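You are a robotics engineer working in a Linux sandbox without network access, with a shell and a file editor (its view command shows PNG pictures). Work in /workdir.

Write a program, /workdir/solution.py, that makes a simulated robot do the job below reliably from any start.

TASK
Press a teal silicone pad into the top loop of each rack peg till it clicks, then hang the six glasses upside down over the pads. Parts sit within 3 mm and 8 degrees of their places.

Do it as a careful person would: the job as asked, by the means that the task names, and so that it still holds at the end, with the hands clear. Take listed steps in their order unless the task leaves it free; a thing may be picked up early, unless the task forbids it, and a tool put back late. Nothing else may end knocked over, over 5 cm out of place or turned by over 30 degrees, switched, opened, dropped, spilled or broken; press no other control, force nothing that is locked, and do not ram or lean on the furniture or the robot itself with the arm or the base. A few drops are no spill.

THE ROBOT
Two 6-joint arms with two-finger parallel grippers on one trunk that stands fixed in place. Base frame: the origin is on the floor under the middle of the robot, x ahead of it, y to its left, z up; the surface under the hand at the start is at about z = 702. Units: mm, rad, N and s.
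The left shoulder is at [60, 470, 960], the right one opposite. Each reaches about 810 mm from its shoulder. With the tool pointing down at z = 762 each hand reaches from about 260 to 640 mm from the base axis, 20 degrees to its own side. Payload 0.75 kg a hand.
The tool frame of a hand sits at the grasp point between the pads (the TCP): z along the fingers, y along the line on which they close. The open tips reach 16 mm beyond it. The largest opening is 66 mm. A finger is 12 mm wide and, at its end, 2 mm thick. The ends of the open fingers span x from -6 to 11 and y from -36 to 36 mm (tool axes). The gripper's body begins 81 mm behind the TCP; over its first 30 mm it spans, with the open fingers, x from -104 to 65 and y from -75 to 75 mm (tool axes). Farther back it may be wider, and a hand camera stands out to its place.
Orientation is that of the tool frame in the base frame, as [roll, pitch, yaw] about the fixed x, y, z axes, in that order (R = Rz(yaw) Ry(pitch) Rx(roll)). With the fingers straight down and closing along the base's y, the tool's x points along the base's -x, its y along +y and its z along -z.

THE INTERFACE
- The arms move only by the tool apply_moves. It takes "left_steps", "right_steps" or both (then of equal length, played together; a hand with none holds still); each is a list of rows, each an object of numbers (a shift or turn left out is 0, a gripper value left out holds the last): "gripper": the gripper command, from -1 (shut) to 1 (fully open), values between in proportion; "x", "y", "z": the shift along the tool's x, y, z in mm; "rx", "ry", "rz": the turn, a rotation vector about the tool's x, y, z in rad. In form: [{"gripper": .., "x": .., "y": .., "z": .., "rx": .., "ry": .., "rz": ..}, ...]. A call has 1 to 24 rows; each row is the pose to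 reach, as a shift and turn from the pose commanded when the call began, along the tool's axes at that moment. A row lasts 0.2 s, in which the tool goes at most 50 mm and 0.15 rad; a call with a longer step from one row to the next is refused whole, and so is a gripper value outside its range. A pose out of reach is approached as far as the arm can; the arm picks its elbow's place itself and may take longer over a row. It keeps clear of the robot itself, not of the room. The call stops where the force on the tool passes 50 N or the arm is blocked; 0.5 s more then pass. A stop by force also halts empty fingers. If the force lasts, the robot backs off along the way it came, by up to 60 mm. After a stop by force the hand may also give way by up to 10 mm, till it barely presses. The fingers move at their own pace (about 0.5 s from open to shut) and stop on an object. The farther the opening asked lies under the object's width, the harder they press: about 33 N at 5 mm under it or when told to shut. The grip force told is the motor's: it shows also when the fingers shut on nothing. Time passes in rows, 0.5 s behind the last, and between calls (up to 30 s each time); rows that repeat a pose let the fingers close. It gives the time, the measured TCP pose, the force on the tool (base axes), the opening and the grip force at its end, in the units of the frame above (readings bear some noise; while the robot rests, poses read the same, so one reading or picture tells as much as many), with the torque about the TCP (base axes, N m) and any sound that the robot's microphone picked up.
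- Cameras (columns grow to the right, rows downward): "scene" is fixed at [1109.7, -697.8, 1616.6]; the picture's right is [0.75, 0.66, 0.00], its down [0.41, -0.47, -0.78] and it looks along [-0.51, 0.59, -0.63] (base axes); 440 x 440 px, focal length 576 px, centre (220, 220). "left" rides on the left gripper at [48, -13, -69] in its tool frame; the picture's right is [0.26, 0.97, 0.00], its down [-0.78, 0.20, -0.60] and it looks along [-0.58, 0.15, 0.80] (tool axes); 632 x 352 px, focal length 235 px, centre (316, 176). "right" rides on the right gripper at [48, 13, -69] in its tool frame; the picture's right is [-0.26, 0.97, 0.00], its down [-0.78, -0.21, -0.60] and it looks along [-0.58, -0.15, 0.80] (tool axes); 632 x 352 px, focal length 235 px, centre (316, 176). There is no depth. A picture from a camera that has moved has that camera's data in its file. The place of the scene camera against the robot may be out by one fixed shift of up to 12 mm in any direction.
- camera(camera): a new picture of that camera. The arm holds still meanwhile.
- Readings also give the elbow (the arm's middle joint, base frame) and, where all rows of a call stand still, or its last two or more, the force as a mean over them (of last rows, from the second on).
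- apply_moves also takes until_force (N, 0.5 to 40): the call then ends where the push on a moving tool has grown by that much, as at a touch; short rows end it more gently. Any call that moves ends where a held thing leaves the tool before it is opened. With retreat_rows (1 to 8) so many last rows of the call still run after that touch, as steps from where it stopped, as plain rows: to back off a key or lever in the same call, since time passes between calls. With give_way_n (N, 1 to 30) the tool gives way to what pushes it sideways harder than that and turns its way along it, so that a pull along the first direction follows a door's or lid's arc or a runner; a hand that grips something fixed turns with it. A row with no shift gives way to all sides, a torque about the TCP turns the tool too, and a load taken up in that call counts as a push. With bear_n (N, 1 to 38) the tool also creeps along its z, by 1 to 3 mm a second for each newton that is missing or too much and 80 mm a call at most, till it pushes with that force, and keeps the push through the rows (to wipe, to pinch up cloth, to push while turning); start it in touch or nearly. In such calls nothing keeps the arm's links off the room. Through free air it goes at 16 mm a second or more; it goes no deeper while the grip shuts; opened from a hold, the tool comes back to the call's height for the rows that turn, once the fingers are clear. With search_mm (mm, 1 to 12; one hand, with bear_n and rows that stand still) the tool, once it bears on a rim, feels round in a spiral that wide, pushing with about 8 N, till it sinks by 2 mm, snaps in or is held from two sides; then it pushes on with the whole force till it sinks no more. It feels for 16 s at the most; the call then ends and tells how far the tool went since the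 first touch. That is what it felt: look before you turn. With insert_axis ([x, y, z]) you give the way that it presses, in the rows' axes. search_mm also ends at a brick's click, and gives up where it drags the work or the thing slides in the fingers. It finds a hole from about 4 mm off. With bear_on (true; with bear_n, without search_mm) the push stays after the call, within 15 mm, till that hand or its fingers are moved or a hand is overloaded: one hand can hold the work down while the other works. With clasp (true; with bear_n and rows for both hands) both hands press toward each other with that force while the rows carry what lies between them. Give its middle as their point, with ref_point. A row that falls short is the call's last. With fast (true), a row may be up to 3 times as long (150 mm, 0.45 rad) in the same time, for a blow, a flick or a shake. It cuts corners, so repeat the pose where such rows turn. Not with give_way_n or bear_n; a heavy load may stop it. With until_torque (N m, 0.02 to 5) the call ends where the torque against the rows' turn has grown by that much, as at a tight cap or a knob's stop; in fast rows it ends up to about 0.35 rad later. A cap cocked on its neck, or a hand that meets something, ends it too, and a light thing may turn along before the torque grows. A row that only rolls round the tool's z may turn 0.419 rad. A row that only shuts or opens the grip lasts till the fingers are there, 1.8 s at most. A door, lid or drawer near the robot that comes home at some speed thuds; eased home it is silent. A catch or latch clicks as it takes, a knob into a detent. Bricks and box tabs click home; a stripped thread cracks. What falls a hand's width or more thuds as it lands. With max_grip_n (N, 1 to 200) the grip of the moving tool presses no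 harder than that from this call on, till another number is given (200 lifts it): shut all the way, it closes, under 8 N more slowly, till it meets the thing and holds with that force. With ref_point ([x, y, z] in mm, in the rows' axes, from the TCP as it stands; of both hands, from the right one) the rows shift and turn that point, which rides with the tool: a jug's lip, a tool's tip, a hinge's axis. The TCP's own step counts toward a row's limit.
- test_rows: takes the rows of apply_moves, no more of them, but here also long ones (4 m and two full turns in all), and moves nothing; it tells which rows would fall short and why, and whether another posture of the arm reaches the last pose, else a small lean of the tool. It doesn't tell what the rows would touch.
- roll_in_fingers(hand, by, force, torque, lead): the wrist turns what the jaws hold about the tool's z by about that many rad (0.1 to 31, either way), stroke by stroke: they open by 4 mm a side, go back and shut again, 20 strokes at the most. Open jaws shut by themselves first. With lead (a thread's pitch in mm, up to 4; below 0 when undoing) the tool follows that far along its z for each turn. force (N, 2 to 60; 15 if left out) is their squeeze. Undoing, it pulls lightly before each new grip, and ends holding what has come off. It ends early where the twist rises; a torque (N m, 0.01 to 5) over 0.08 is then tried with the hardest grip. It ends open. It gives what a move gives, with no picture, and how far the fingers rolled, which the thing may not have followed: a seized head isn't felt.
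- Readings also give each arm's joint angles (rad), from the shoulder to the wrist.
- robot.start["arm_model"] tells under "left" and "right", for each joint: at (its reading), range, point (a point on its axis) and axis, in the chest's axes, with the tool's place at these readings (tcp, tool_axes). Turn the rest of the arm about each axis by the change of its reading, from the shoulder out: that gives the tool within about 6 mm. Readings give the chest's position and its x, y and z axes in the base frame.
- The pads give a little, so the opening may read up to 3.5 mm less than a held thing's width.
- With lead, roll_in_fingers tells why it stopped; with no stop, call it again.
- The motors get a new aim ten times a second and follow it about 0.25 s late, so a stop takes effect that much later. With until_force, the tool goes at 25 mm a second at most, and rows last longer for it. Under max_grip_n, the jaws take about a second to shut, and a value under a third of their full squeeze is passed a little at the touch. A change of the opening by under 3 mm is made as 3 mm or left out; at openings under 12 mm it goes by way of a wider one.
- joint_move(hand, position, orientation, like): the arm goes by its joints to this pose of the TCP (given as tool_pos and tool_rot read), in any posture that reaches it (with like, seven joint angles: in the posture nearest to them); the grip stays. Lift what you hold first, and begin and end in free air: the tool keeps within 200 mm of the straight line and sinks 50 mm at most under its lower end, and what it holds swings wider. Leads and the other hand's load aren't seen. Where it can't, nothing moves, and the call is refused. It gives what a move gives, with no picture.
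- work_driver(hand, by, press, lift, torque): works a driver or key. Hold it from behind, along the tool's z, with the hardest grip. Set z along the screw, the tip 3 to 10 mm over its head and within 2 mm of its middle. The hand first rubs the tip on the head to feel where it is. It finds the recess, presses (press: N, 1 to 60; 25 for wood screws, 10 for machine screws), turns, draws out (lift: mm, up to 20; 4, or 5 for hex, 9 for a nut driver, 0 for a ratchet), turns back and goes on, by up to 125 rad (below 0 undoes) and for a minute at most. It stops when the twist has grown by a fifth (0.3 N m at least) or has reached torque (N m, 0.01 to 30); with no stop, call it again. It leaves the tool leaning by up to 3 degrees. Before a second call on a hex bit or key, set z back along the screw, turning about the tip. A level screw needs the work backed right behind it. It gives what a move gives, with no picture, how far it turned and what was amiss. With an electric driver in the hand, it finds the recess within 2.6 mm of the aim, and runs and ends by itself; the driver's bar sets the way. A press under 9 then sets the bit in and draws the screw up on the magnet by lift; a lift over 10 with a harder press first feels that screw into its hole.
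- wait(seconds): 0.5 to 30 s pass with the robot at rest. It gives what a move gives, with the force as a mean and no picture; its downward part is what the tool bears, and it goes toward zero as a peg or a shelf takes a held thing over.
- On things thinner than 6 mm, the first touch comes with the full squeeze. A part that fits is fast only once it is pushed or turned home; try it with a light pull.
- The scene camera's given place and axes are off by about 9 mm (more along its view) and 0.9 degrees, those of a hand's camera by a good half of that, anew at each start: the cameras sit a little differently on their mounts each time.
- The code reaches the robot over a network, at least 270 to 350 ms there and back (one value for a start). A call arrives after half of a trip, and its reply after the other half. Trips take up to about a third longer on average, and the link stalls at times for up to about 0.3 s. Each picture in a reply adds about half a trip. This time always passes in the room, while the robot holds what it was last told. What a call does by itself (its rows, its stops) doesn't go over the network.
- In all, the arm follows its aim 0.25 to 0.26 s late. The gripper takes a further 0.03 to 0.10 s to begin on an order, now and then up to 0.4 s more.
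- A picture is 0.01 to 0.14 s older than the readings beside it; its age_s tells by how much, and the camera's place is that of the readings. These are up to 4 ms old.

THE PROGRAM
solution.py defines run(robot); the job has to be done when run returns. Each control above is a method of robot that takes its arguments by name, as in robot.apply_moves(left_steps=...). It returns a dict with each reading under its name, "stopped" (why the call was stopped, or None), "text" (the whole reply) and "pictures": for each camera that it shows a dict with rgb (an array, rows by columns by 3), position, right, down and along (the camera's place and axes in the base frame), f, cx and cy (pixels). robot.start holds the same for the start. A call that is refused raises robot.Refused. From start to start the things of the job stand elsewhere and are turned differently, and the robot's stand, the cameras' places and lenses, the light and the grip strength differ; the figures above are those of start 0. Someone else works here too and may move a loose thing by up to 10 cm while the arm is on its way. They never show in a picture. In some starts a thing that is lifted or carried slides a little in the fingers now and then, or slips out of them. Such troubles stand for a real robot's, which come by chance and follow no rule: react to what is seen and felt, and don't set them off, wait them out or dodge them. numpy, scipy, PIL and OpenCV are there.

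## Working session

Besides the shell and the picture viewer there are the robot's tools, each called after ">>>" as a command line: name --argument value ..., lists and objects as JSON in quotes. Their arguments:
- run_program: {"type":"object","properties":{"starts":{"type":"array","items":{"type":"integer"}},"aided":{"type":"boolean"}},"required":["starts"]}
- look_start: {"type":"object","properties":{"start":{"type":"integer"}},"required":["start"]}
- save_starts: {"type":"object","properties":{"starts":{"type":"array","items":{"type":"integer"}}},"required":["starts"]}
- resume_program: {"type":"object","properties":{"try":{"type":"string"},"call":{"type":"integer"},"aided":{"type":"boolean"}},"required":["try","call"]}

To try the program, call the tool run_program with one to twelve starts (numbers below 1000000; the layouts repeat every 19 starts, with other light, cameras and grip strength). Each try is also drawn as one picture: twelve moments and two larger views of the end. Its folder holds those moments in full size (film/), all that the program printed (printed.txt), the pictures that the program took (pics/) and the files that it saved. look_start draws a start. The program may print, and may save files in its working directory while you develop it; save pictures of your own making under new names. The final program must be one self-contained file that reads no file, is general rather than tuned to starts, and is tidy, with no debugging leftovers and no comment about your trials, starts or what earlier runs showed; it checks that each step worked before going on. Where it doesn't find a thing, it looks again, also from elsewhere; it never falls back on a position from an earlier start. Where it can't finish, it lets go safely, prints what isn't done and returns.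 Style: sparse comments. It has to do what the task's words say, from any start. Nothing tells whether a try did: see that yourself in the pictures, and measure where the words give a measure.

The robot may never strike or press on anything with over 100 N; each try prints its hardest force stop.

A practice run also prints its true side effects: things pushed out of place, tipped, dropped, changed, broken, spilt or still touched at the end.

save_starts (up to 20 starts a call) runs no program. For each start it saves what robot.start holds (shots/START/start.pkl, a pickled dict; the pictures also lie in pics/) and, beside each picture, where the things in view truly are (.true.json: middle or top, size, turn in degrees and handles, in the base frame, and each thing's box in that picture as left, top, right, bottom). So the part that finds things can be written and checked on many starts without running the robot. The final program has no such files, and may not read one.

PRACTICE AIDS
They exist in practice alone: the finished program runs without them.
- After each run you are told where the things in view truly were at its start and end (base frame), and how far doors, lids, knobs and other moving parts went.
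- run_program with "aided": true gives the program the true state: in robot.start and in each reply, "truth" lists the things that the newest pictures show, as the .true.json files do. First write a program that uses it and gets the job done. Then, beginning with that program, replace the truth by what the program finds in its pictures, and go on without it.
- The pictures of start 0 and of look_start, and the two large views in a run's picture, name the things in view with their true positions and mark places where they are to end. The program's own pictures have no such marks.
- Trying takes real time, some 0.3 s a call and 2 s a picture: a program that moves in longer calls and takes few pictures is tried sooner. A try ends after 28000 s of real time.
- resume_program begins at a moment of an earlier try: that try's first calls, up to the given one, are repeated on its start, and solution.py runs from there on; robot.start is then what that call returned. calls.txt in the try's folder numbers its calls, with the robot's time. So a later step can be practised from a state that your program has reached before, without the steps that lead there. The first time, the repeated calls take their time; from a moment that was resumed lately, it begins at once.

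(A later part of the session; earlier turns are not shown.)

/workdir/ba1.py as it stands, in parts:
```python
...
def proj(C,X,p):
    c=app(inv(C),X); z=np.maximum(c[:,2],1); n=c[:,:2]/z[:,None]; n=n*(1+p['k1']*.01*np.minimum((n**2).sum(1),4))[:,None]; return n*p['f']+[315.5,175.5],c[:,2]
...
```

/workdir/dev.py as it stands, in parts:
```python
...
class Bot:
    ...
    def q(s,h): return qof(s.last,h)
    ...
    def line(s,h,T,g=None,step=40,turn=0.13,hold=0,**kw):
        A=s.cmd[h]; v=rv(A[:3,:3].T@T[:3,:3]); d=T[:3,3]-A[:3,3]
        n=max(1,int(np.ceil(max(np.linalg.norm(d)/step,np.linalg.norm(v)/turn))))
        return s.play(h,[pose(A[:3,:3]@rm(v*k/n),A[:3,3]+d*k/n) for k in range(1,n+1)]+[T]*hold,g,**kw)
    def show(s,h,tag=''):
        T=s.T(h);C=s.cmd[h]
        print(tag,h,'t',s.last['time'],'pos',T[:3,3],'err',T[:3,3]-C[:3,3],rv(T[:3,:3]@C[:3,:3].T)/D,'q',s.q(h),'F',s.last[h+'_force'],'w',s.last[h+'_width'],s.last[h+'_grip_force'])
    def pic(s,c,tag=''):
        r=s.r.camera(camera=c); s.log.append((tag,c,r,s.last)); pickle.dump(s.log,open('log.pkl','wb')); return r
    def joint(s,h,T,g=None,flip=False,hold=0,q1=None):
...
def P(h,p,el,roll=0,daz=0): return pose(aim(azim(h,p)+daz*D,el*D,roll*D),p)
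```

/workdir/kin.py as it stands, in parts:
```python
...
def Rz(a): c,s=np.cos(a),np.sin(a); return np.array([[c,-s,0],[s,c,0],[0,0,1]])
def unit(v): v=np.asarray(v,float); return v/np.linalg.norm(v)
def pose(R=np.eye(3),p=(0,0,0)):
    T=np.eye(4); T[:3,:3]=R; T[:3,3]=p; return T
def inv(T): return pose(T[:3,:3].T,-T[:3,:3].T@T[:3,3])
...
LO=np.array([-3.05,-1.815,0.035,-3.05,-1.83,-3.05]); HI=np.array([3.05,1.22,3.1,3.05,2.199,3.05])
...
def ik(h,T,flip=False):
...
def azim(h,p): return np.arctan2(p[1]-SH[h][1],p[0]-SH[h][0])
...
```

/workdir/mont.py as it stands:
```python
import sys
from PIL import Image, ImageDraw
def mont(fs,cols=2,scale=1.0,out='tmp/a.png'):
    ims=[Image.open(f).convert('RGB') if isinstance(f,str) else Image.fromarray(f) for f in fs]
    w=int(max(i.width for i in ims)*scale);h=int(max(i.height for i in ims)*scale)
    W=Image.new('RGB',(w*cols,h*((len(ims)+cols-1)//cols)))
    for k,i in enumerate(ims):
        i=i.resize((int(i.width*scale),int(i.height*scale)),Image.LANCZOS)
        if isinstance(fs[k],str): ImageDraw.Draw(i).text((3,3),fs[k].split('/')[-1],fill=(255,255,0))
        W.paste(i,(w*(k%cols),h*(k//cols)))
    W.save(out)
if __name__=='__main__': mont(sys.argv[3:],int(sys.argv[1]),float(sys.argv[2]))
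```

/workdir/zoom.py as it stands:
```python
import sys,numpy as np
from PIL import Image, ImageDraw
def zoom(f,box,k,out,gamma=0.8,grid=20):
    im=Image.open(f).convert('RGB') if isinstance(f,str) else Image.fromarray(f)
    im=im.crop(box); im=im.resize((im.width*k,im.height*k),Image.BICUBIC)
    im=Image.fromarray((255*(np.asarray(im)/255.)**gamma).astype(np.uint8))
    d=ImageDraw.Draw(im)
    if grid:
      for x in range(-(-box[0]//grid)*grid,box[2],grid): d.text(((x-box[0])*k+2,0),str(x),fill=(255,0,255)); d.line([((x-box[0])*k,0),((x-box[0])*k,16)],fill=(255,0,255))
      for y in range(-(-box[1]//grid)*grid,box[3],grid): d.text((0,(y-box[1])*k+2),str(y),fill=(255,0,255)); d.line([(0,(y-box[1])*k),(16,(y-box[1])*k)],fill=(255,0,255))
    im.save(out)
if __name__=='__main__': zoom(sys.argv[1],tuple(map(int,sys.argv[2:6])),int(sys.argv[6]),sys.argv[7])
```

View /workdir/tmp/a.png

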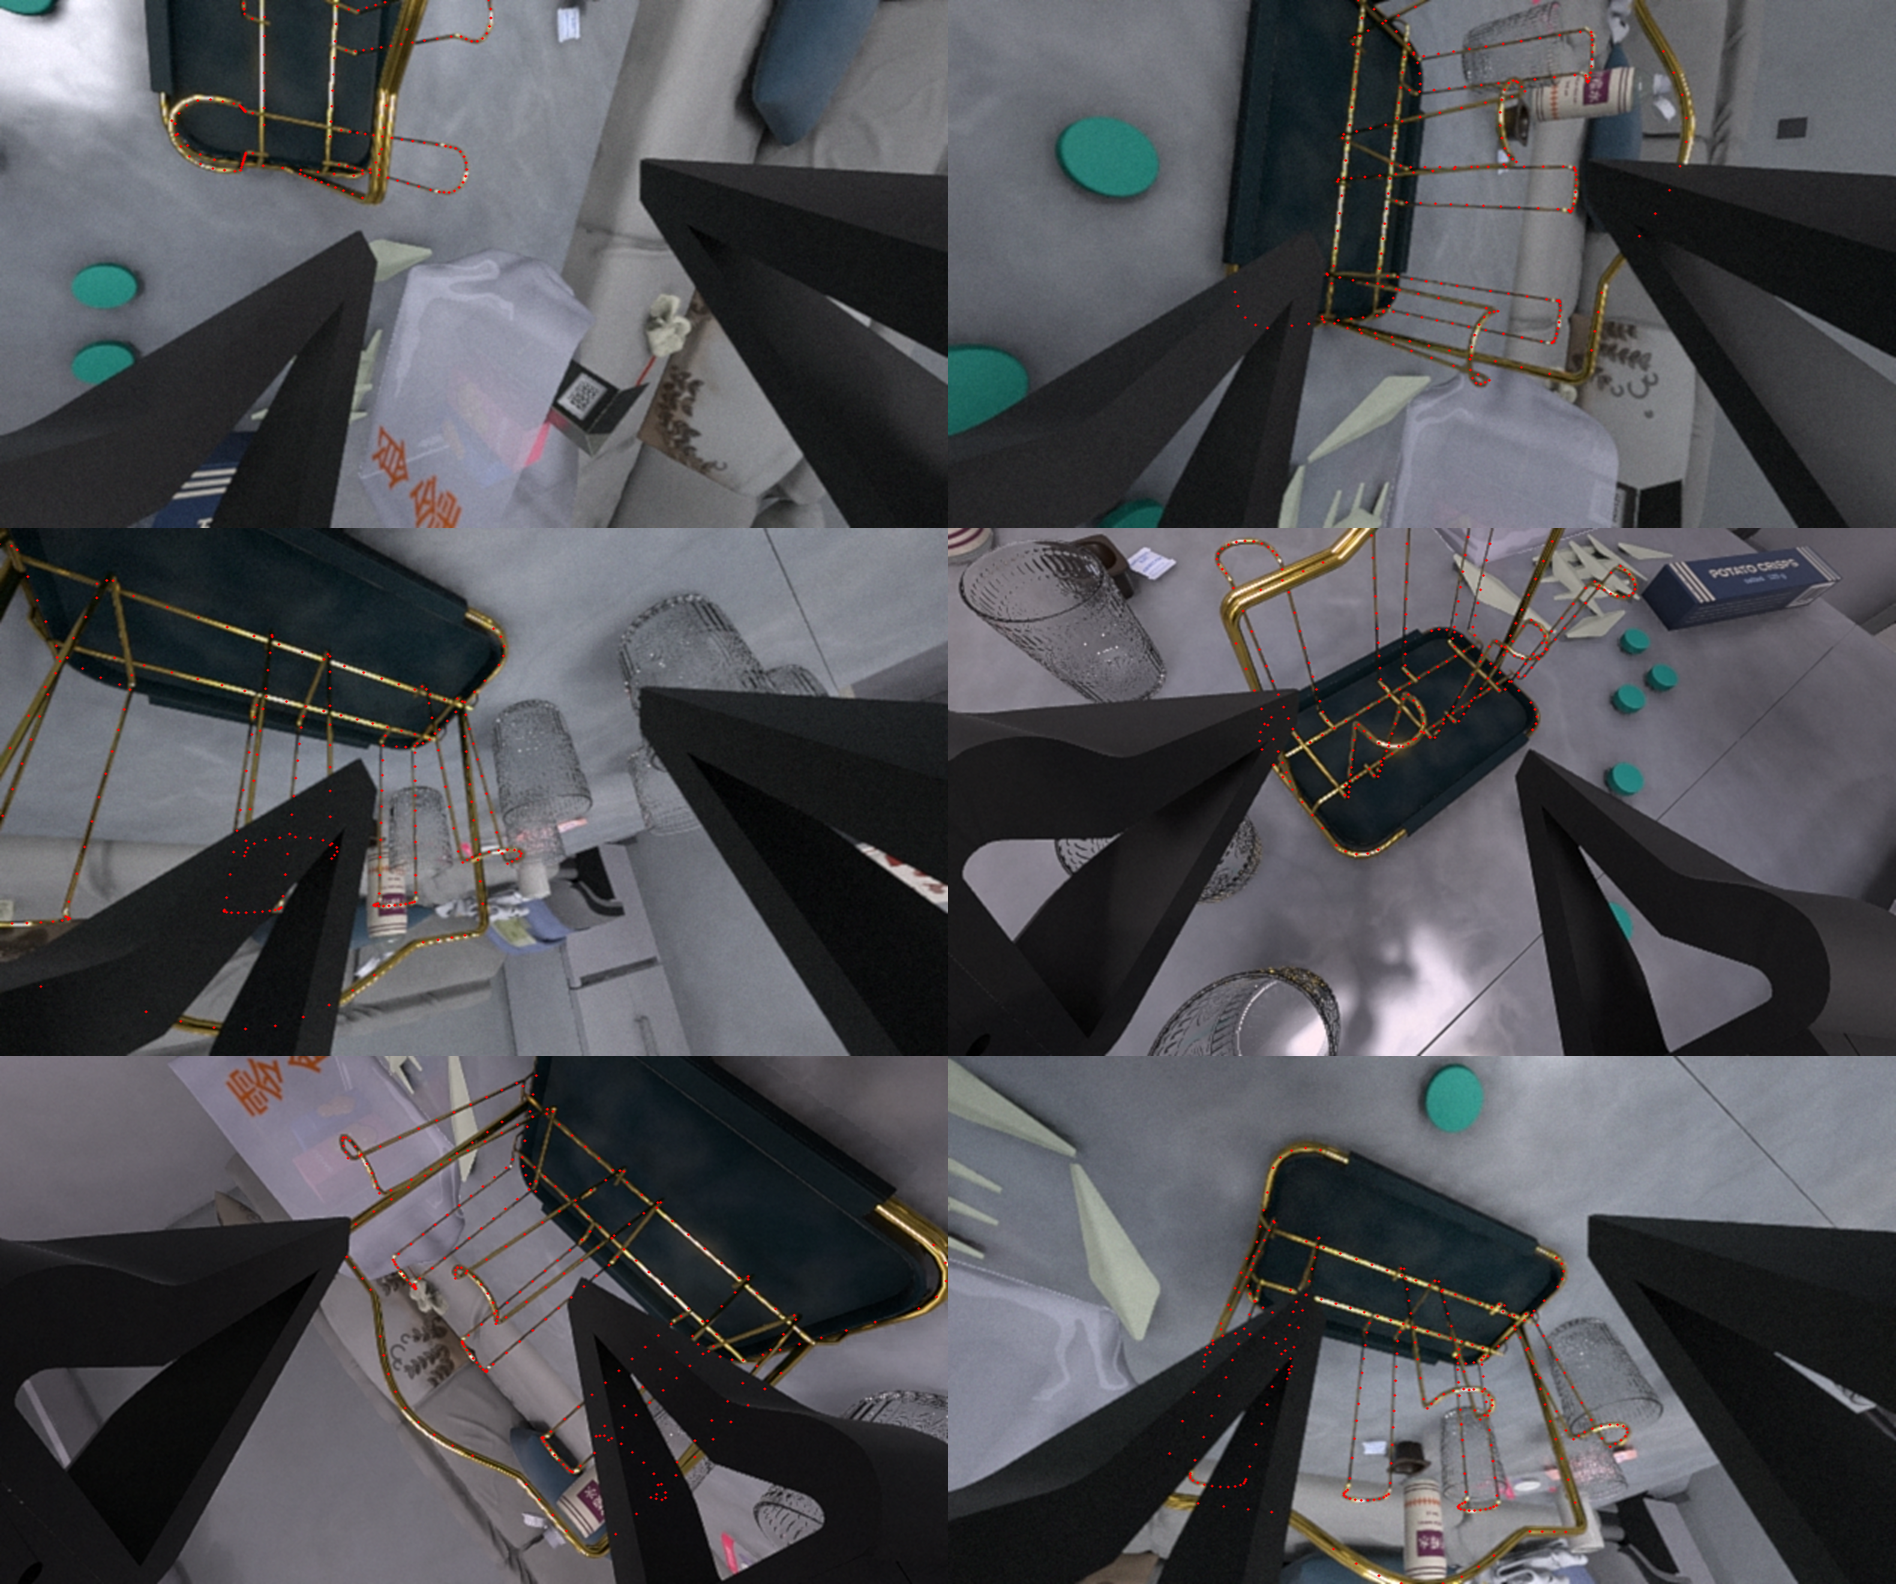

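```bash
cd /workdir && cat >> dev.py <<'E'
def _cam(s):
    R=np.array([[.256*s,.967,0],[-.7757,.2054*s,-.5968],[-.5768,.1528*s,.8025]]).T; u,_,v=np.linalg.svd(R)
    return pose(u@v,[48,-13.1*s,-70.4 if s>0 else -68.8])
CAM={'left':_cam(1),'right':_cam(-1)}
def view(h,c,t,qmin=.3):
    "tool pose with the camera at c that shows t above the finger tips"
    best=None; d=unit(np.subtract(t,c)); a=unit([.0,-.35,1])
    for ro in np.arange(-180,180,5):
        z=d; x=unit(np.cross(z,[0.01,0.02,1])); A=np.c_[x,np.cross(z,x),z]@Rz(ro*D); B=np.c_[[1,0,0],np.cross(a,[1,0,0]),a]
        T=pose(A@B.T,c)@inv(CAM[h]); q=ik(h,T)
        if q is None or q[4]<qmin or (q<LO+.05).any() or (q>HI-.05).any(): continue
        cost=abs(q[3])*2+abs(q[5])*.5
        if best is None or cost<best[0]: best=(cost,T)
    return best[1]
E
cat > solution.py <<'E'
import sys,os; sys.path.insert(0,'/workdir')
from dev import *
def run(robot):
    b=Bot(robot)
    h='right'
    print(robot.test_rows(right_steps=[dict(x=10),dict(x=-400)])['text'])
    b.joint(h,P(h,(406,-137,780),90)); b.show(h)
    b.line(h,P(h,(406,-137,723),90),step=15); b.show(h)
    b.line(h,b.cmd[h],g=-1,hold=2); b.show(h)
    b.line(h,P(h,(406,-137,780),90),step=15); b.show(h)
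    b.joint(h,P(h,(330,-20,1000),90)); b.show(h); b.pic(h)
    for c,t in [((300,130,990),(335,-9,982)),((310,90,975),(335,-9,982)),((200,200,1060),(335,-9,1060))]:
        b.joint('left',view('left',c,t)); b.show('left'); b.pic('left')
    for ro in (-30,-60,-90,-120,30,60):
        b.joint(h,P(h,(330,-20,1000),90,ro)); b.pic('left')
    b.joint(h,P(h,(330,-20,1060),40,0)); b.pic('left')
    b.joint(h,P(h,(406,-137,780),90)); b.show(h)
    b.line(h,P(h,(406,-137,723),90),step=15); b.show(h)
    b.line(h,b.cmd[h],g=1,hold=2); b.show(h)
    b.line(h,P(h,(406,-137,900),90)); b.show(h)
    h='left'
    g=np.array([414,233,0]); a=azim(h,g); n=np.array([-np.sin(a),np.cos(a),0])
    p=g+n*40
    b.joint(h,P(h,p+[0,0,880],90),g=0); b.show(h); b.pic(h)
    b.line(h,P(h,p+[0,0,795],90),step=15); b.show(h); b.pic(h)
    b.line(h,b.cmd[h],g=-1,hold=3); b.show(h); b.pic(h)
    b.line(h,P(h,p+[0,0,900],90),step=15,hold=3); b.show(h); b.pic(h)
    b.joint(h,P(h,(330,100,1080),90)); b.show(h); r=b.pic(h)
    print([t for t in r['truth']['things'] if t['centre'][2]>900] if isinstance(r['truth'],dict) else [t for t in r['truth'] if t['centre'][2]>900])
    for c,t in [((280,-90,1020),(300,75,1020)),((280,-60,980),(300,75,990))]:
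        b.joint('right',view('right',c,t)); b.show('right'); b.pic('right')
    b.joint('right',view('right',(280,-200,1020),(300,75,1020)))
    for el,ro in ((60,0),(40,0),(40,90),(40,-90)):
        b.joint(h,P(h,(330,100,1120),el,ro),hold=3); b.show(h); r=b.pic(h)
        print([t for t in r['truth']['things'] if t['centre'][2]>900] if isinstance(r['truth'],dict) else [t for t in r['truth'] if t['centre'][2]>900])
    b.pic('scene')
E
```

```text
(no output)
```

>>> run_program --starts '[0]' --aided true

```text
start 0: the program ran to its end; ended at 91 s after 57 calls; force stops 0; side effects: glass is still touched; picture: runs/005_start0/film.png
truly, at the start (base frame, mm): embossed glass middle [382.0, 405.0, 754.0], turned -75.0 degrees; embossed glass middle [507.0, 433.0, 754.0], turned -70.0 degrees; embossed glass middle [414.0, 233.0, 754.0], turned -18.0 degrees; embossed glass middle [552.0, 224.0, 754.0], turned 31.0 degrees; embossed glass middle [694.0, 382.0, 754.0], turned 76.0 degrees; embossed glass middle [756.0, 221.0, 754.0], turned -162.0 degrees; silicone pad middle [433.0, -37.0, 709.0], turned 77.0 degrees; silicone pad middle [472.0, -287.0, 709.0], turned -97.0 degrees; silicone pad middle [320.0, -17.0, 709.0], turned -104.0 degrees; silicone pad middle [406.0, -137.0, 709.0], turned 27.0 degrees; silicone pad middle [473.0, -222.0, 709.0], turned 86.0 degrees; silicone pad middle [531.0, -302.0, 709.0], turned -85.0 degrees; glass rack middle [574.0, 17.0, 816.0], turned -85.0 degrees; drip tray middle [574.0, 17.0, 709.0], turned -85.0 degrees; folded paper middle [580.0, -283.0, 707.0], its own corners [[577.0, -220.0, 714.0], [576.0, -346.0, 702.0], [583.0, -346.0, 702.0], [583.0, -220.0, 714.0]], 100% lying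 open
truly, at the end (base frame, mm): embossed glass middle [382.0, 405.0, 754.0], turned -75.0 degrees; embossed glass middle [507.0, 433.0, 754.0], turned -70.0 degrees; embossed glass middle [366.0, 52.0, 1105.0], turned 50.0 degrees; embossed glass middle [552.0, 224.0, 754.0], turned 31.0 degrees; embossed glass middle [694.0, 382.0, 754.0], turned 76.0 degrees; embossed glass middle [756.0, 221.0, 754.0], turned -162.0 degrees; silicone pad middle [433.0, -37.0, 709.0], turned 77.0 degrees; silicone pad middle [472.0, -287.0, 709.0], turned -97.0 degrees; silicone pad middle [320.0, -17.0, 709.0], turned -104.0 degrees; silicone pad middle [401.0, -136.0, 709.0], turned 32.0 degrees; silicone pad middle [473.0, -222.0, 709.0], turned 86.0 degrees; silicone pad middle [531.0, -302.0, 709.0], turned -85.0 degrees; glass rack middle [574.0, 17.0, 816.0], turned -85.0 degrees; drip tray middle [574.0, 17.0, 709.0], turned -85.0 degrees
 err [-1.553  1.761  1.   ] [ 0.222 -0.382 -0.243] q [ 0.497  0.354  1.702 -0.007  1.082  0.   ] F [-8.2, 2.9, -0.5] w 33.0 0.0
 left t 57.7 pos [438.8 264.5 800.2] err [ 2.547 -1.739  5.2  ] [-0.354 -0.46  -0.13 ] q [ 0.496  0.513  1.756  0.002  0.866 -0.005] F [0.2, -1.0, 2.6] w 33.0 0.1
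 left t 60.0 pos [439.5 264.5 799.7] err [ 3.247 -1.739  4.7  ] [-0.309 -0.615 -0.358] q [ 0.497  0.513  1.756  0.     0.862 -0.005] F [0.3, -0.4, 4.4] w 3.6 32.9
 left t 63.2 pos [431.  269.  887.4] err [ -5.253   2.761 -12.6  ] [ 1.088  1.56  -0.476] q [ 0.497  0.356  1.677 -0.003  1.143 -0.005] F [0.1, -0.4, -7.5] w 3.4 33.5
 left t 65.7 pos [ 331.3  101.6 1075.2] err [ 1.3  1.6 -4.8] [ 0.984  0.109 -0.015] q [ 0.939  0.38   0.995 -0.009  1.784 -0.003] F [-6.9, 8.2, -7.8] w 3.4 32.9
[{'name': 'embossed glass', 'centre': [302.0, 83.0, 1029.0], 'size': [83.0, 83.0, 104.0], 'yaw': -34.0, 'tilt': 3, 'foot_top_z': [975.0, 1084.0]}]
 right t 69.7 pos [ 310.1  -10.1 1030.8] err [-1.853  2.679 -4.199] [-0.636  0.247  0.799] q [ 0.761  0.265  1.897  1.775  0.963 -1.433] F [6.0, 6.2, -2.0] w 65.6 0.1
 right t 71.6 pos [319.2  12.8 994.2] err [ 1.583 -2.317  1.897] [-0.397 -0.773 -0.411] q [ 0.782  0.457  1.869  2.035  1.11  -1.398] F [-3.9, -5.1, 2.5] w 65.6 0.1
 left t 75.9 pos [ 333.6   98.2 1109.7] err [  3.6  -1.8 -10.3] [1.831 0.364 0.08 ] q [ 0.942  0.03   1.45  -0.014  1.169  0.   ] F [6.4, -8.4, 1.7] w 3.4 32.5
[{'name': 'embossed glass', 'centre': [318.0, 61.0, 1068.0], 'size': [83.0, 83.0, 104.0], 'yaw': -32.0, 'tilt': 28, 'foot_top_z': [999.0, 1138.0]}]
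 left t 78.4 pos [ 332.5   99.8 1109.3] err [  2.5  -0.2 -10.7] [1.903 0.563 0.349] q [ 0.942 -0.157  1.805 -0.021  0.656  0.012] F [5.7, -7.3, -0.4] w 3.4 33.5
[{'name': 'embossed glass', 'centre': [325.0, 51.0, 1077.0], 'size': [83.0, 83.0, 104.0], 'yaw': -26.0, 'tilt': 48, 'foot_top_z': [1004.0, 1151.0]}]
 left t 82.7 pos [ 331.8   99.6 1109.9] err [  1.8  -0.4 -10.1] [1.544 0.419 0.099] q [ 0.942 -0.161  1.81  -0.016  0.646 -1.564] F [5.1, -5.9, 0.3] w 3.4 32.9
[{'name': 'embossed glass', 'centre': [341.0, 93.0, 1052.0], 'size': [83.0, 83.0, 104.0], 'yaw': -131.0, 'tilt': 51, 'foot_top_z': [978.0, 1126.0]}]
 left t 89.9 pos [ 331.1  100.6 1108.4] err [  1.1   0.6 -11.6] [ 1.957  0.434 -0.033] q [ 0.942 -0.162  1.815 -0.016  0.648  1.574] F [3.7, -3.1, -2.5] w 3.4 33.0
[{'name': 'embossed glass', 'centre': [366.0, 52.0, 1105.0], 'size': [83.0, 83.0, 104.0], 'yaw': 50.0, 'tilt': 45, 'foot_top_z': [1031.0, 1180.0]}]
```

```bash
cd /workdir && head -12 runs/005_start0/printed.txt; ls runs/005_start0/pics/*png | tr '\n' ' ' | sed 's/runs.005_start0.pics.//g'; python3 mont.py 3 1.0 $(ls runs/005_start0/pics/*left.png | tail -n +2 | head -13) $(ls runs/005_start0/pics/*right.png | tail -n 2)
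```

```text
right hand would fall short: row 2 (row 2: the arm is stretched; short by 324.0 mm and 0.0 rad; no clear posture reaches the last pose from here)
 right t 2.2 pos [ 405.3 -132.8  786.4] err [-0.7  4.2  6.4] [ 0.372 -0.437 -0.21 ] q [0.773 0.675 1.501 0.    0.956 0.01 ] F [-0.1, 1.9, 3.1] w 66.0 0.0
 right t 3.8 pos [ 403.3 -134.3  728.3] err [-2.7  2.7  5.3] [ 0.055 -0.106  0.077] q [0.773 0.794 1.503 0.002 0.843 0.005] F [-3.8, -2.9, 2.9] w 66.0 0.0
 right t 5.4 pos [ 404.4 -132.6  728.4] err [-1.6  4.4  5.4] [ 0.708 -0.272  0.193] q [ 0.773  0.794  1.503  0.005  0.833 -0.002] F [-1.0, -0.2, 2.2] w 30.8 32.6
 right t 7.0 pos [ 402.  -135.2  772.8] err [-4.   1.8 -7.2] [-0.167  0.635  0.19 ] q [ 0.773  0.703  1.503  0.005  0.948 -0.002] F [4.3, 4.9, -4.2] w 30.8 32.9
 right t 9.1 pos [329.9 -20.9 985.6] err [ -0.1  -0.9 -14.4] [-1.079  0.54   0.071] q [ 1.03   0.651  0.843 -0.002  1.67  -0.002] F [-1.1, -0.1, -4.1] w 30.8 32.8
 left t 14.1 pos [ 345.7   56.8 1001.9] err [2.91  1.21  3.904] [ 0.321 -0.676  0.069] q [ 0.646  0.253  2.018  1.833  0.965 -1.461] F [1.6, 0.0, 2.7] w 66.0 0.0
 left t 16.0 pos [355.   21.2 984.5] err [ 0.061  3.829 -2.217] [ 0.986 -0.74   0.162] q [ 0.688  0.447  1.922  2.047  1.119 -1.429] F [-5.5, 4.2, 1.7] w 66.0 0.0
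 left t 24.0 pos [ 237.5  122.7 1083.3] err [ 3.472 -1.622 -0.084] [ 0.621 -0.558  0.296] q [ 1.339 -0.405  2.4   -1.801  0.496  1.173] F [1.3, -5.9, 1.6] w 66.0 0.1
 right t 45.7 pos [ 403.2 -135.3  784.3] err [-2.8  1.7  4.3] [ 0.307 -0.021  0.421] q [ 0.771  0.675  1.511  0.005  0.953 -0.007] F [-5.9, -7.1, 1.4] w 30.8 33.0
 right t 47.4 pos [ 403.  -135.2  728.3] err [-3.   1.8  5.3] [0.31  0.141 0.421] q [ 0.771  0.794  1.508  0.007  0.84  -0.007] F [-7.9, -7.0, 7.9] w 30.8 32.8
 right t 49.8 pos [ 403.4 -134.9  728.3] err [-2.6  2.1  5.3] [0.39  0.059 0.421] q [ 0.771  0.794  1.506  0.007  0.838 -0.007] F [1.7, 1.3, -0.4] w 65.6 0.0
000_left.png 000_right.png 000_scene.png 008_right.png 011_left.png 013_left.png 017_left.png 019_left.png 022_left.png 024_left.png 026_left.png 029_left.png 031_left.png 034_left.png 042_left.png 044_left.png 046_left.png 049_left.png 052_left.png 054_right.png 057_right.png 060_left.png 063_left.png 065_left.png 069_left.png 070_scene.png 
```

View /workdir/tmp/a.png

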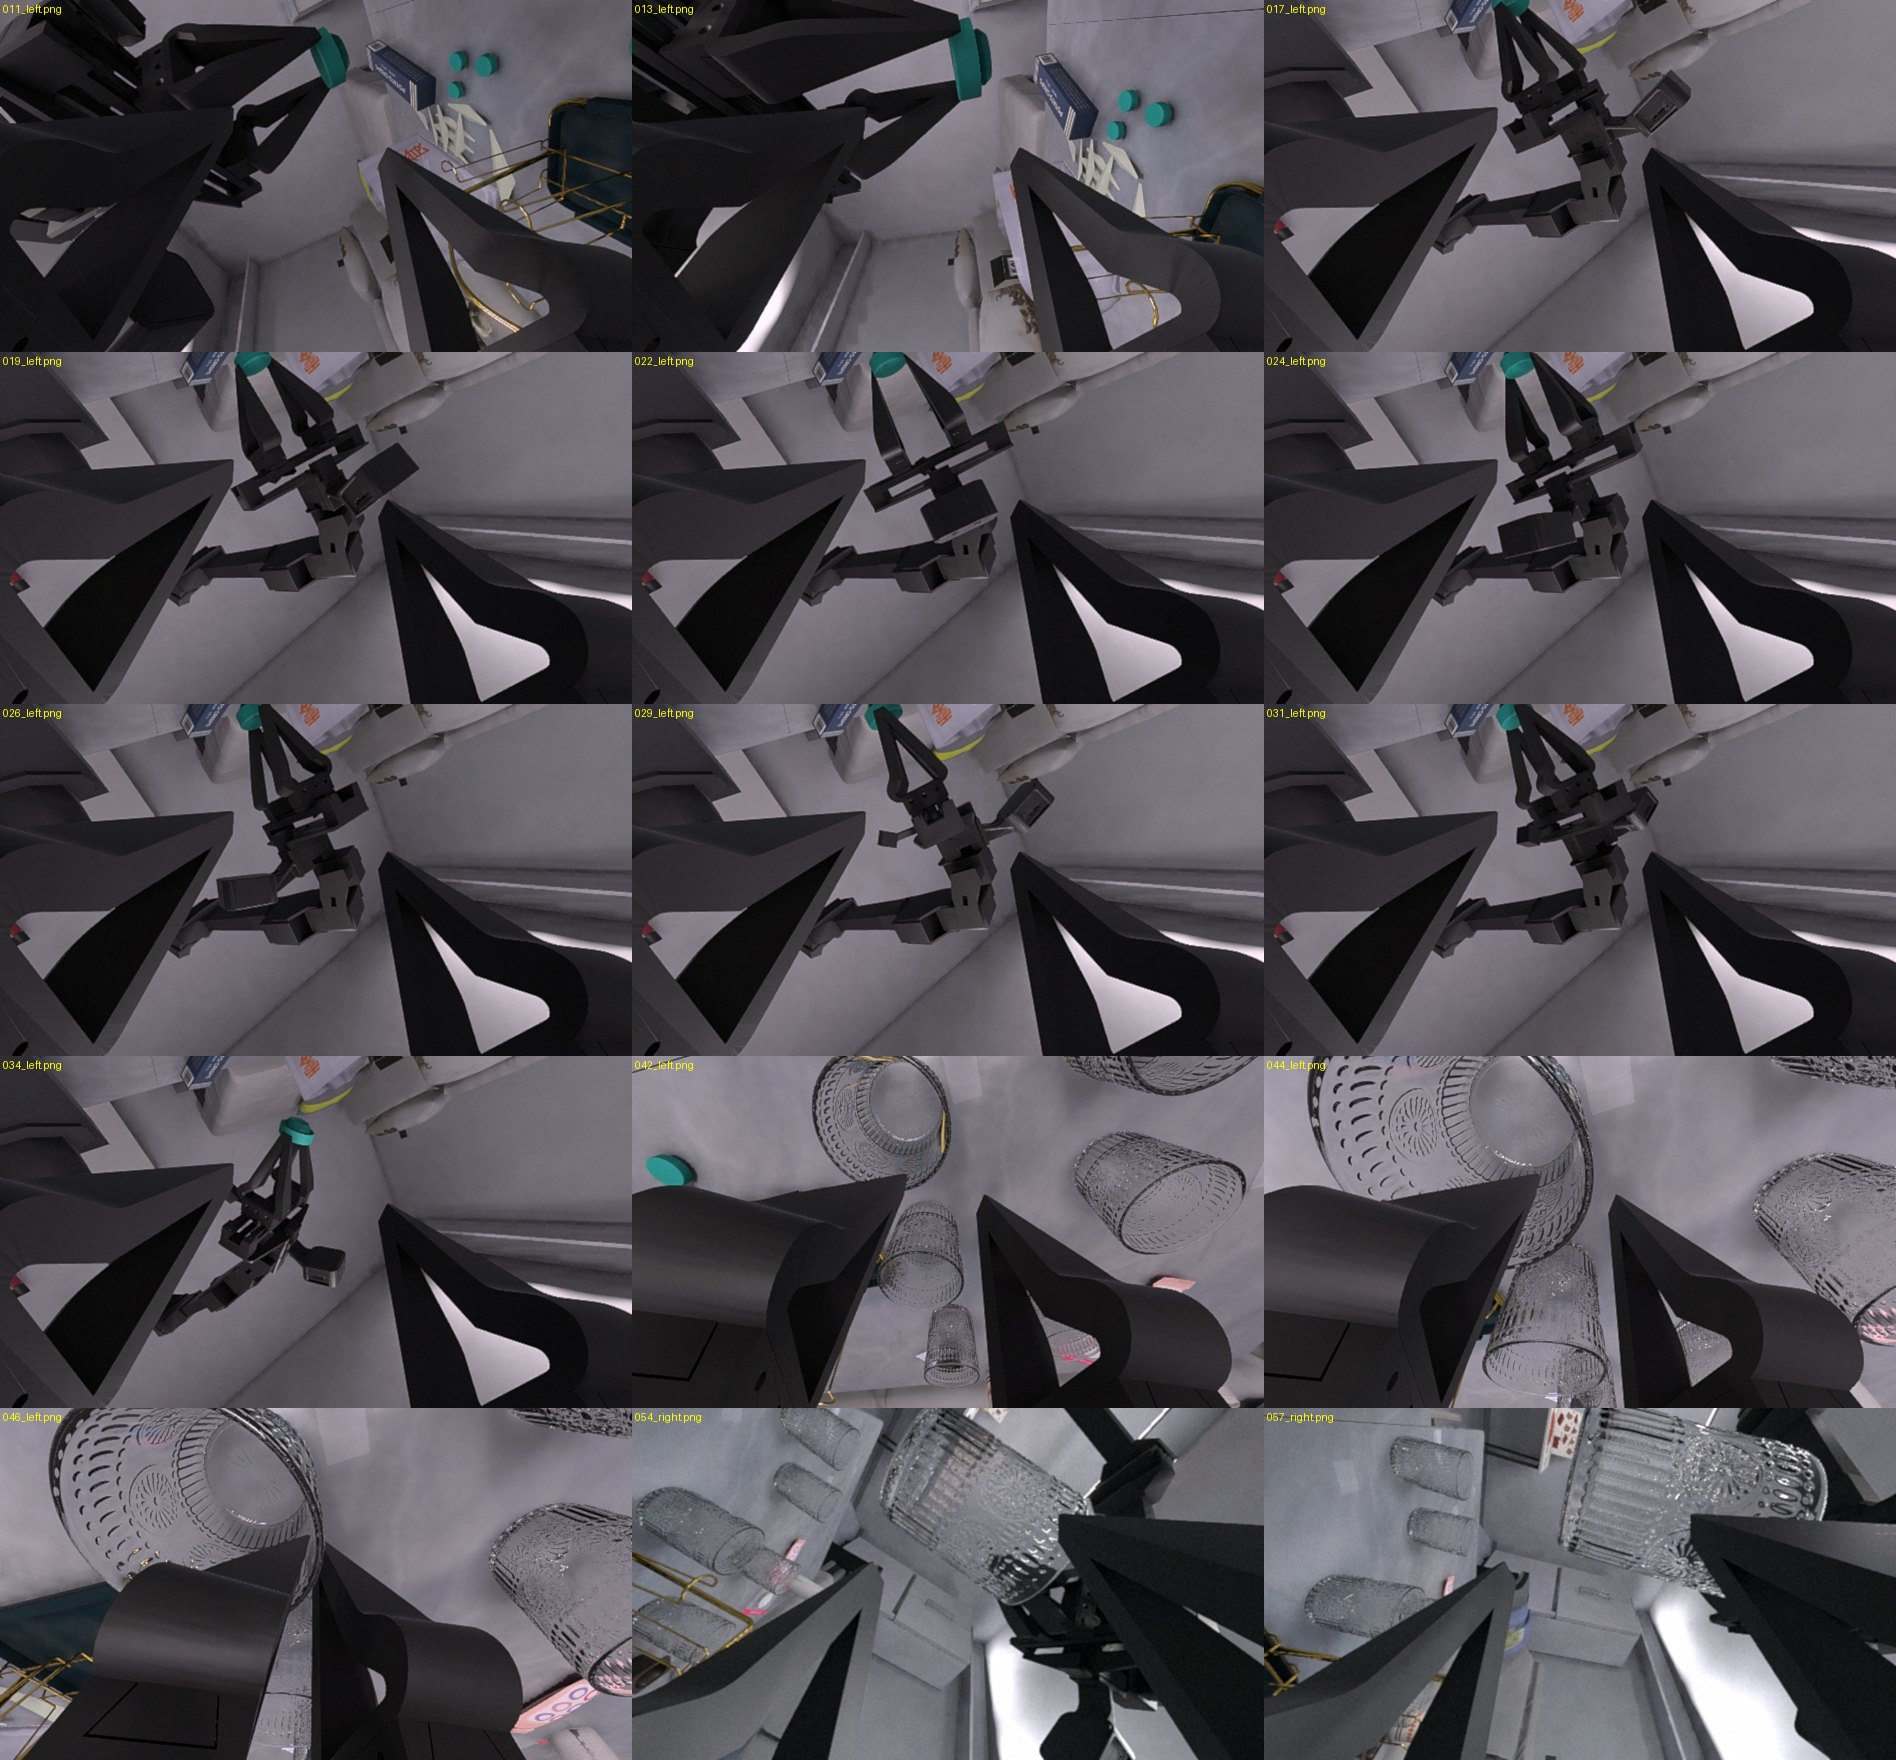

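```bash
cd /workdir && python3 -c "
from zoom import zoom
from PIL import Image
d='runs/005_start0/pics/'
zoom(d+'013_left.png',(280,0,400,120),6,'tmp/z1.png',.6)
zoom(d+'029_left.png',(220,0,440,220),4,'tmp/z2.png',.5)
zoom(d+'022_left.png',(210,0,410,200),4,'tmp/z3.png',.5)
zoom(d+'057_right.png',(270,0,490,200),4,'tmp/z4.png',.9)
W=Image.new('RGB',(1700,1680))
for f,p in zip('1234',[(0,0),(810,0),(0,880),(810,880)]): W.paste(Image.open(f'tmp/z{f}.png'),p)
W.save('tmp/a.png')
"
```

```text
(no output)
```

View /workdir/tmp/a.png

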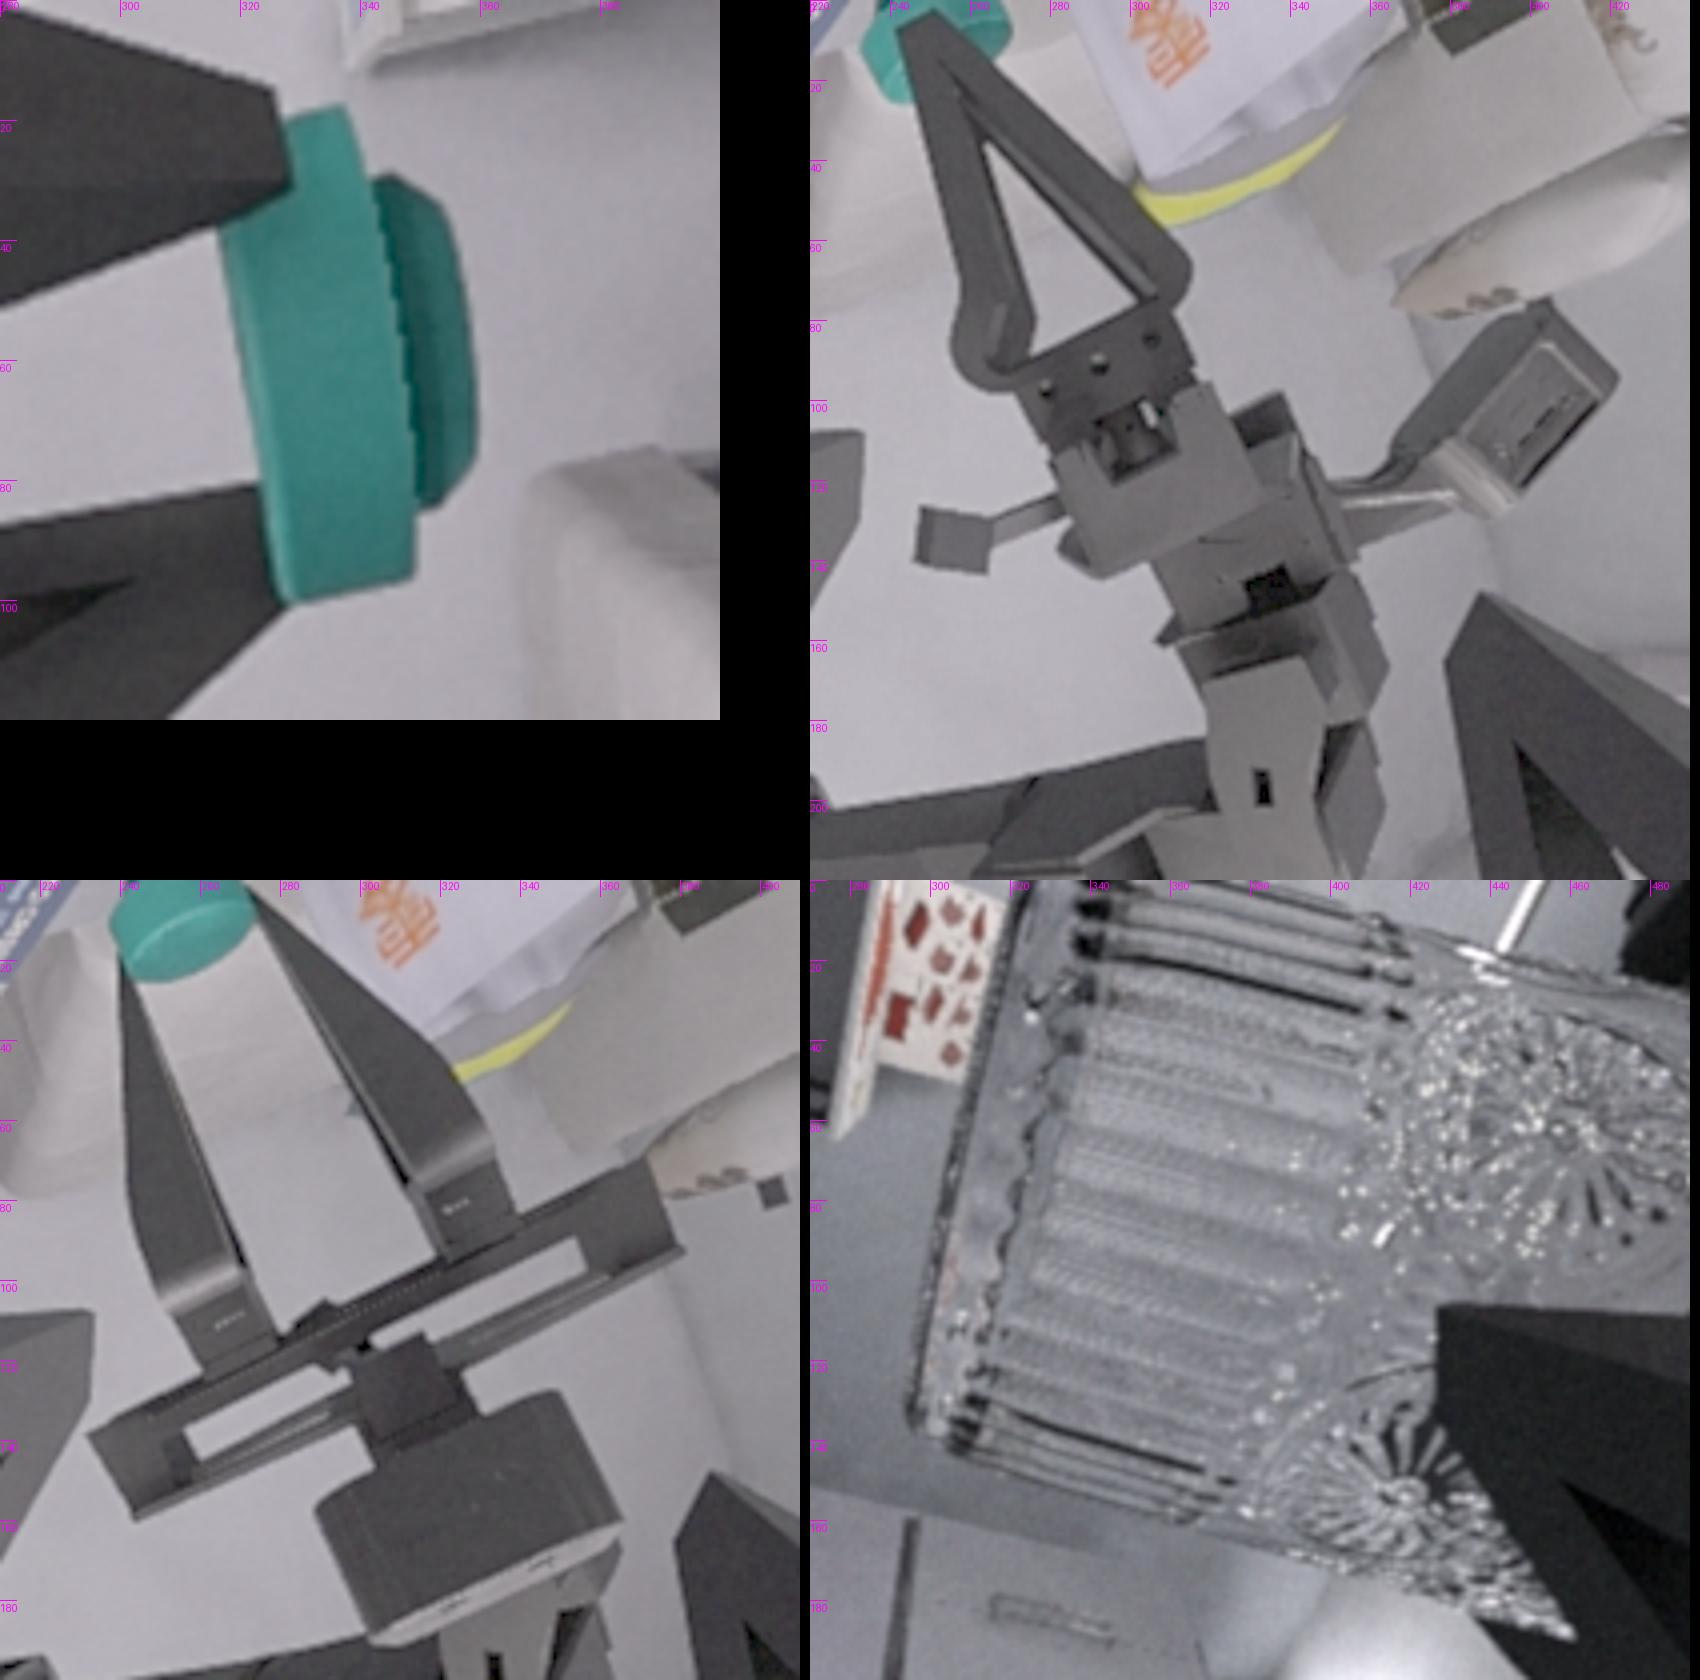

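```bash
cd /workdir && cat > t1.py <<'E'
from ba1 import *
p,VV=pickle.load(open('tmp/ba3.pkl','rb')); VV=dict(VV)
RK=pose(Rz(np.radians(5)),(574,17,701.4))
G=[[382, 405], [507, 433], [414, 233], [552, 224], [694, 382], [756, 221]]
ims=[]
for f,box in (('runs/004_start0/pics/056_left',(0,0,180,140)),('runs/004_start0/pics/027_right',(300,30,540,210)),('runs/003_start0/pics/006_right',(470,0,632,140)),('runs/004_start0/pics/042_left',(160,240,300,352))):
    C=RK@VV[f]; rgb=np.array(Image.open(f+'.png').convert('RGB')); k=int(900/(box[2]-box[0]))
    im=cv2.resize(rgb,None,fx=k,fy=k,interpolation=cv2.INTER_CUBIC)
    a=np.linspace(0,2*np.pi,40)
    for g in G:
        for r,z,c in ((41.5,104,(255,0,0)),(30,0,(0,255,0))):
            uv,d=proj(C,np.c_[g[0]+r*np.cos(a),g[1]+r*np.sin(a),0*a+701.4+z],p)
            for u in uv[d>20]: cv2.circle(im,tuple(((u+.5)*k).astype(int).tolist()),2,c,-1)
    ims.append(im[box[1]*k:box[3]*k,box[0]*k:box[2]*k])
mont(ims,2,.9)
E
python3 t1.py; python3 zoom.py runs/005_start0/pics/054_right.png 230 0 490 220 5 tmp/b.png
```

```text
(no output)
```

View /workdir/tmp/a.png

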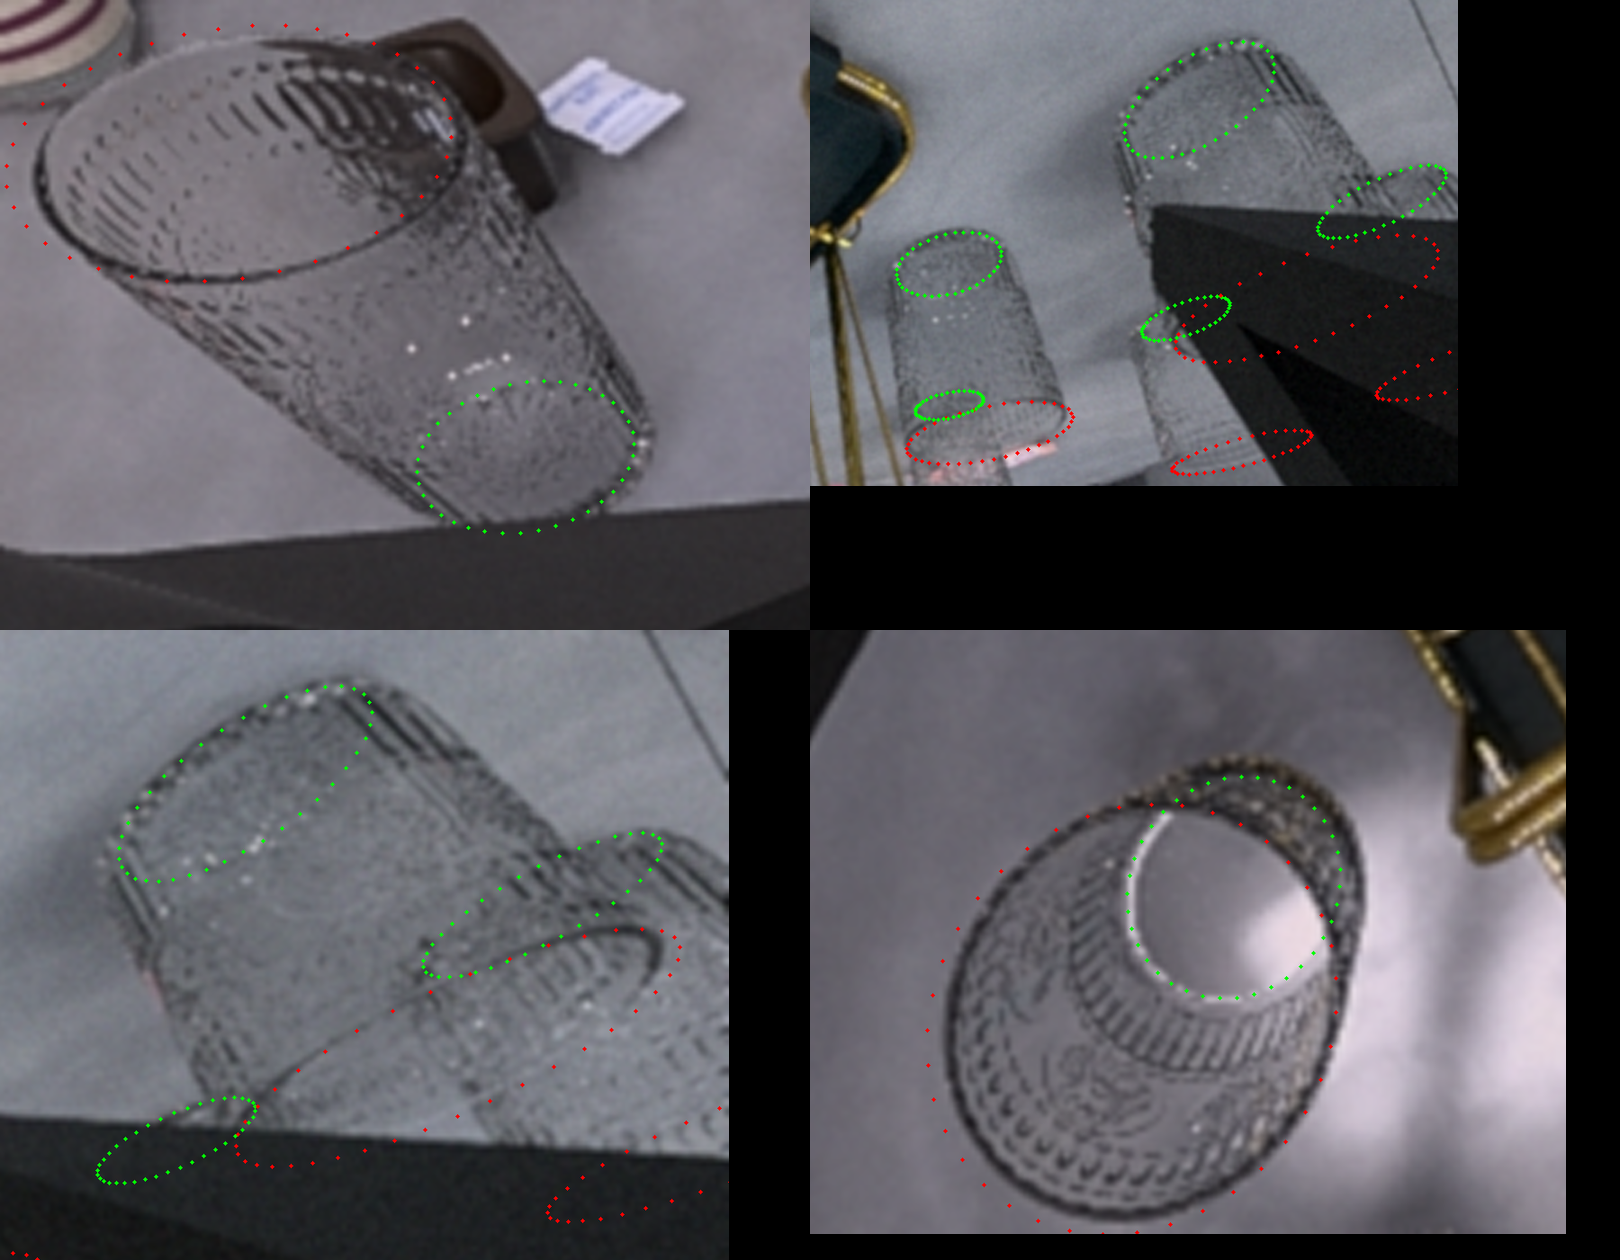

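```bash
cd /workdir && cat >> dev.py <<'E'
def things(r,name=None):
    t=r['truth']; t=t['things'] if isinstance(t,dict) else t
    return [x for x in t if name is None or name in x['name']]
def brief(L): return [(x['name'][-5:],x['centre'],x.get('yaw'),x.get('tilt')) for x in L]
E
cat > solution.py <<'E'
import sys,os; sys.path.insert(0,'/workdir')
from dev import *
def run(robot):
    b=Bot(robot)
    h='right'
    def rep(tag):
        b.show(h,tag); r=b.pic('scene'); print(brief(things(r,'ra')))
    p=np.array([585,-110,880.])+[-6,0,10]
    T=P(h,p,50)
    b.joint(h,T@pose(p=(0,0,-70)),g=0.3); b.pic(h)
    b.line(h,T,step=15); b.pic(h); rep('at')
    b.line(h,T,g=-1,hold=2); b.pic(h); rep('grip')
    for k in range(1,4):
        b.line(h,pose(p=(0,-15*k,0))@T,step=5); rep('pull')
    b.line(h,b.cmd[h],g=.5,hold=2)
    b.line(h,b.cmd[h]@pose(p=(0,0,-70))); rep('end')
    print(b.last['text'])
E
```

```text
(no output)
```

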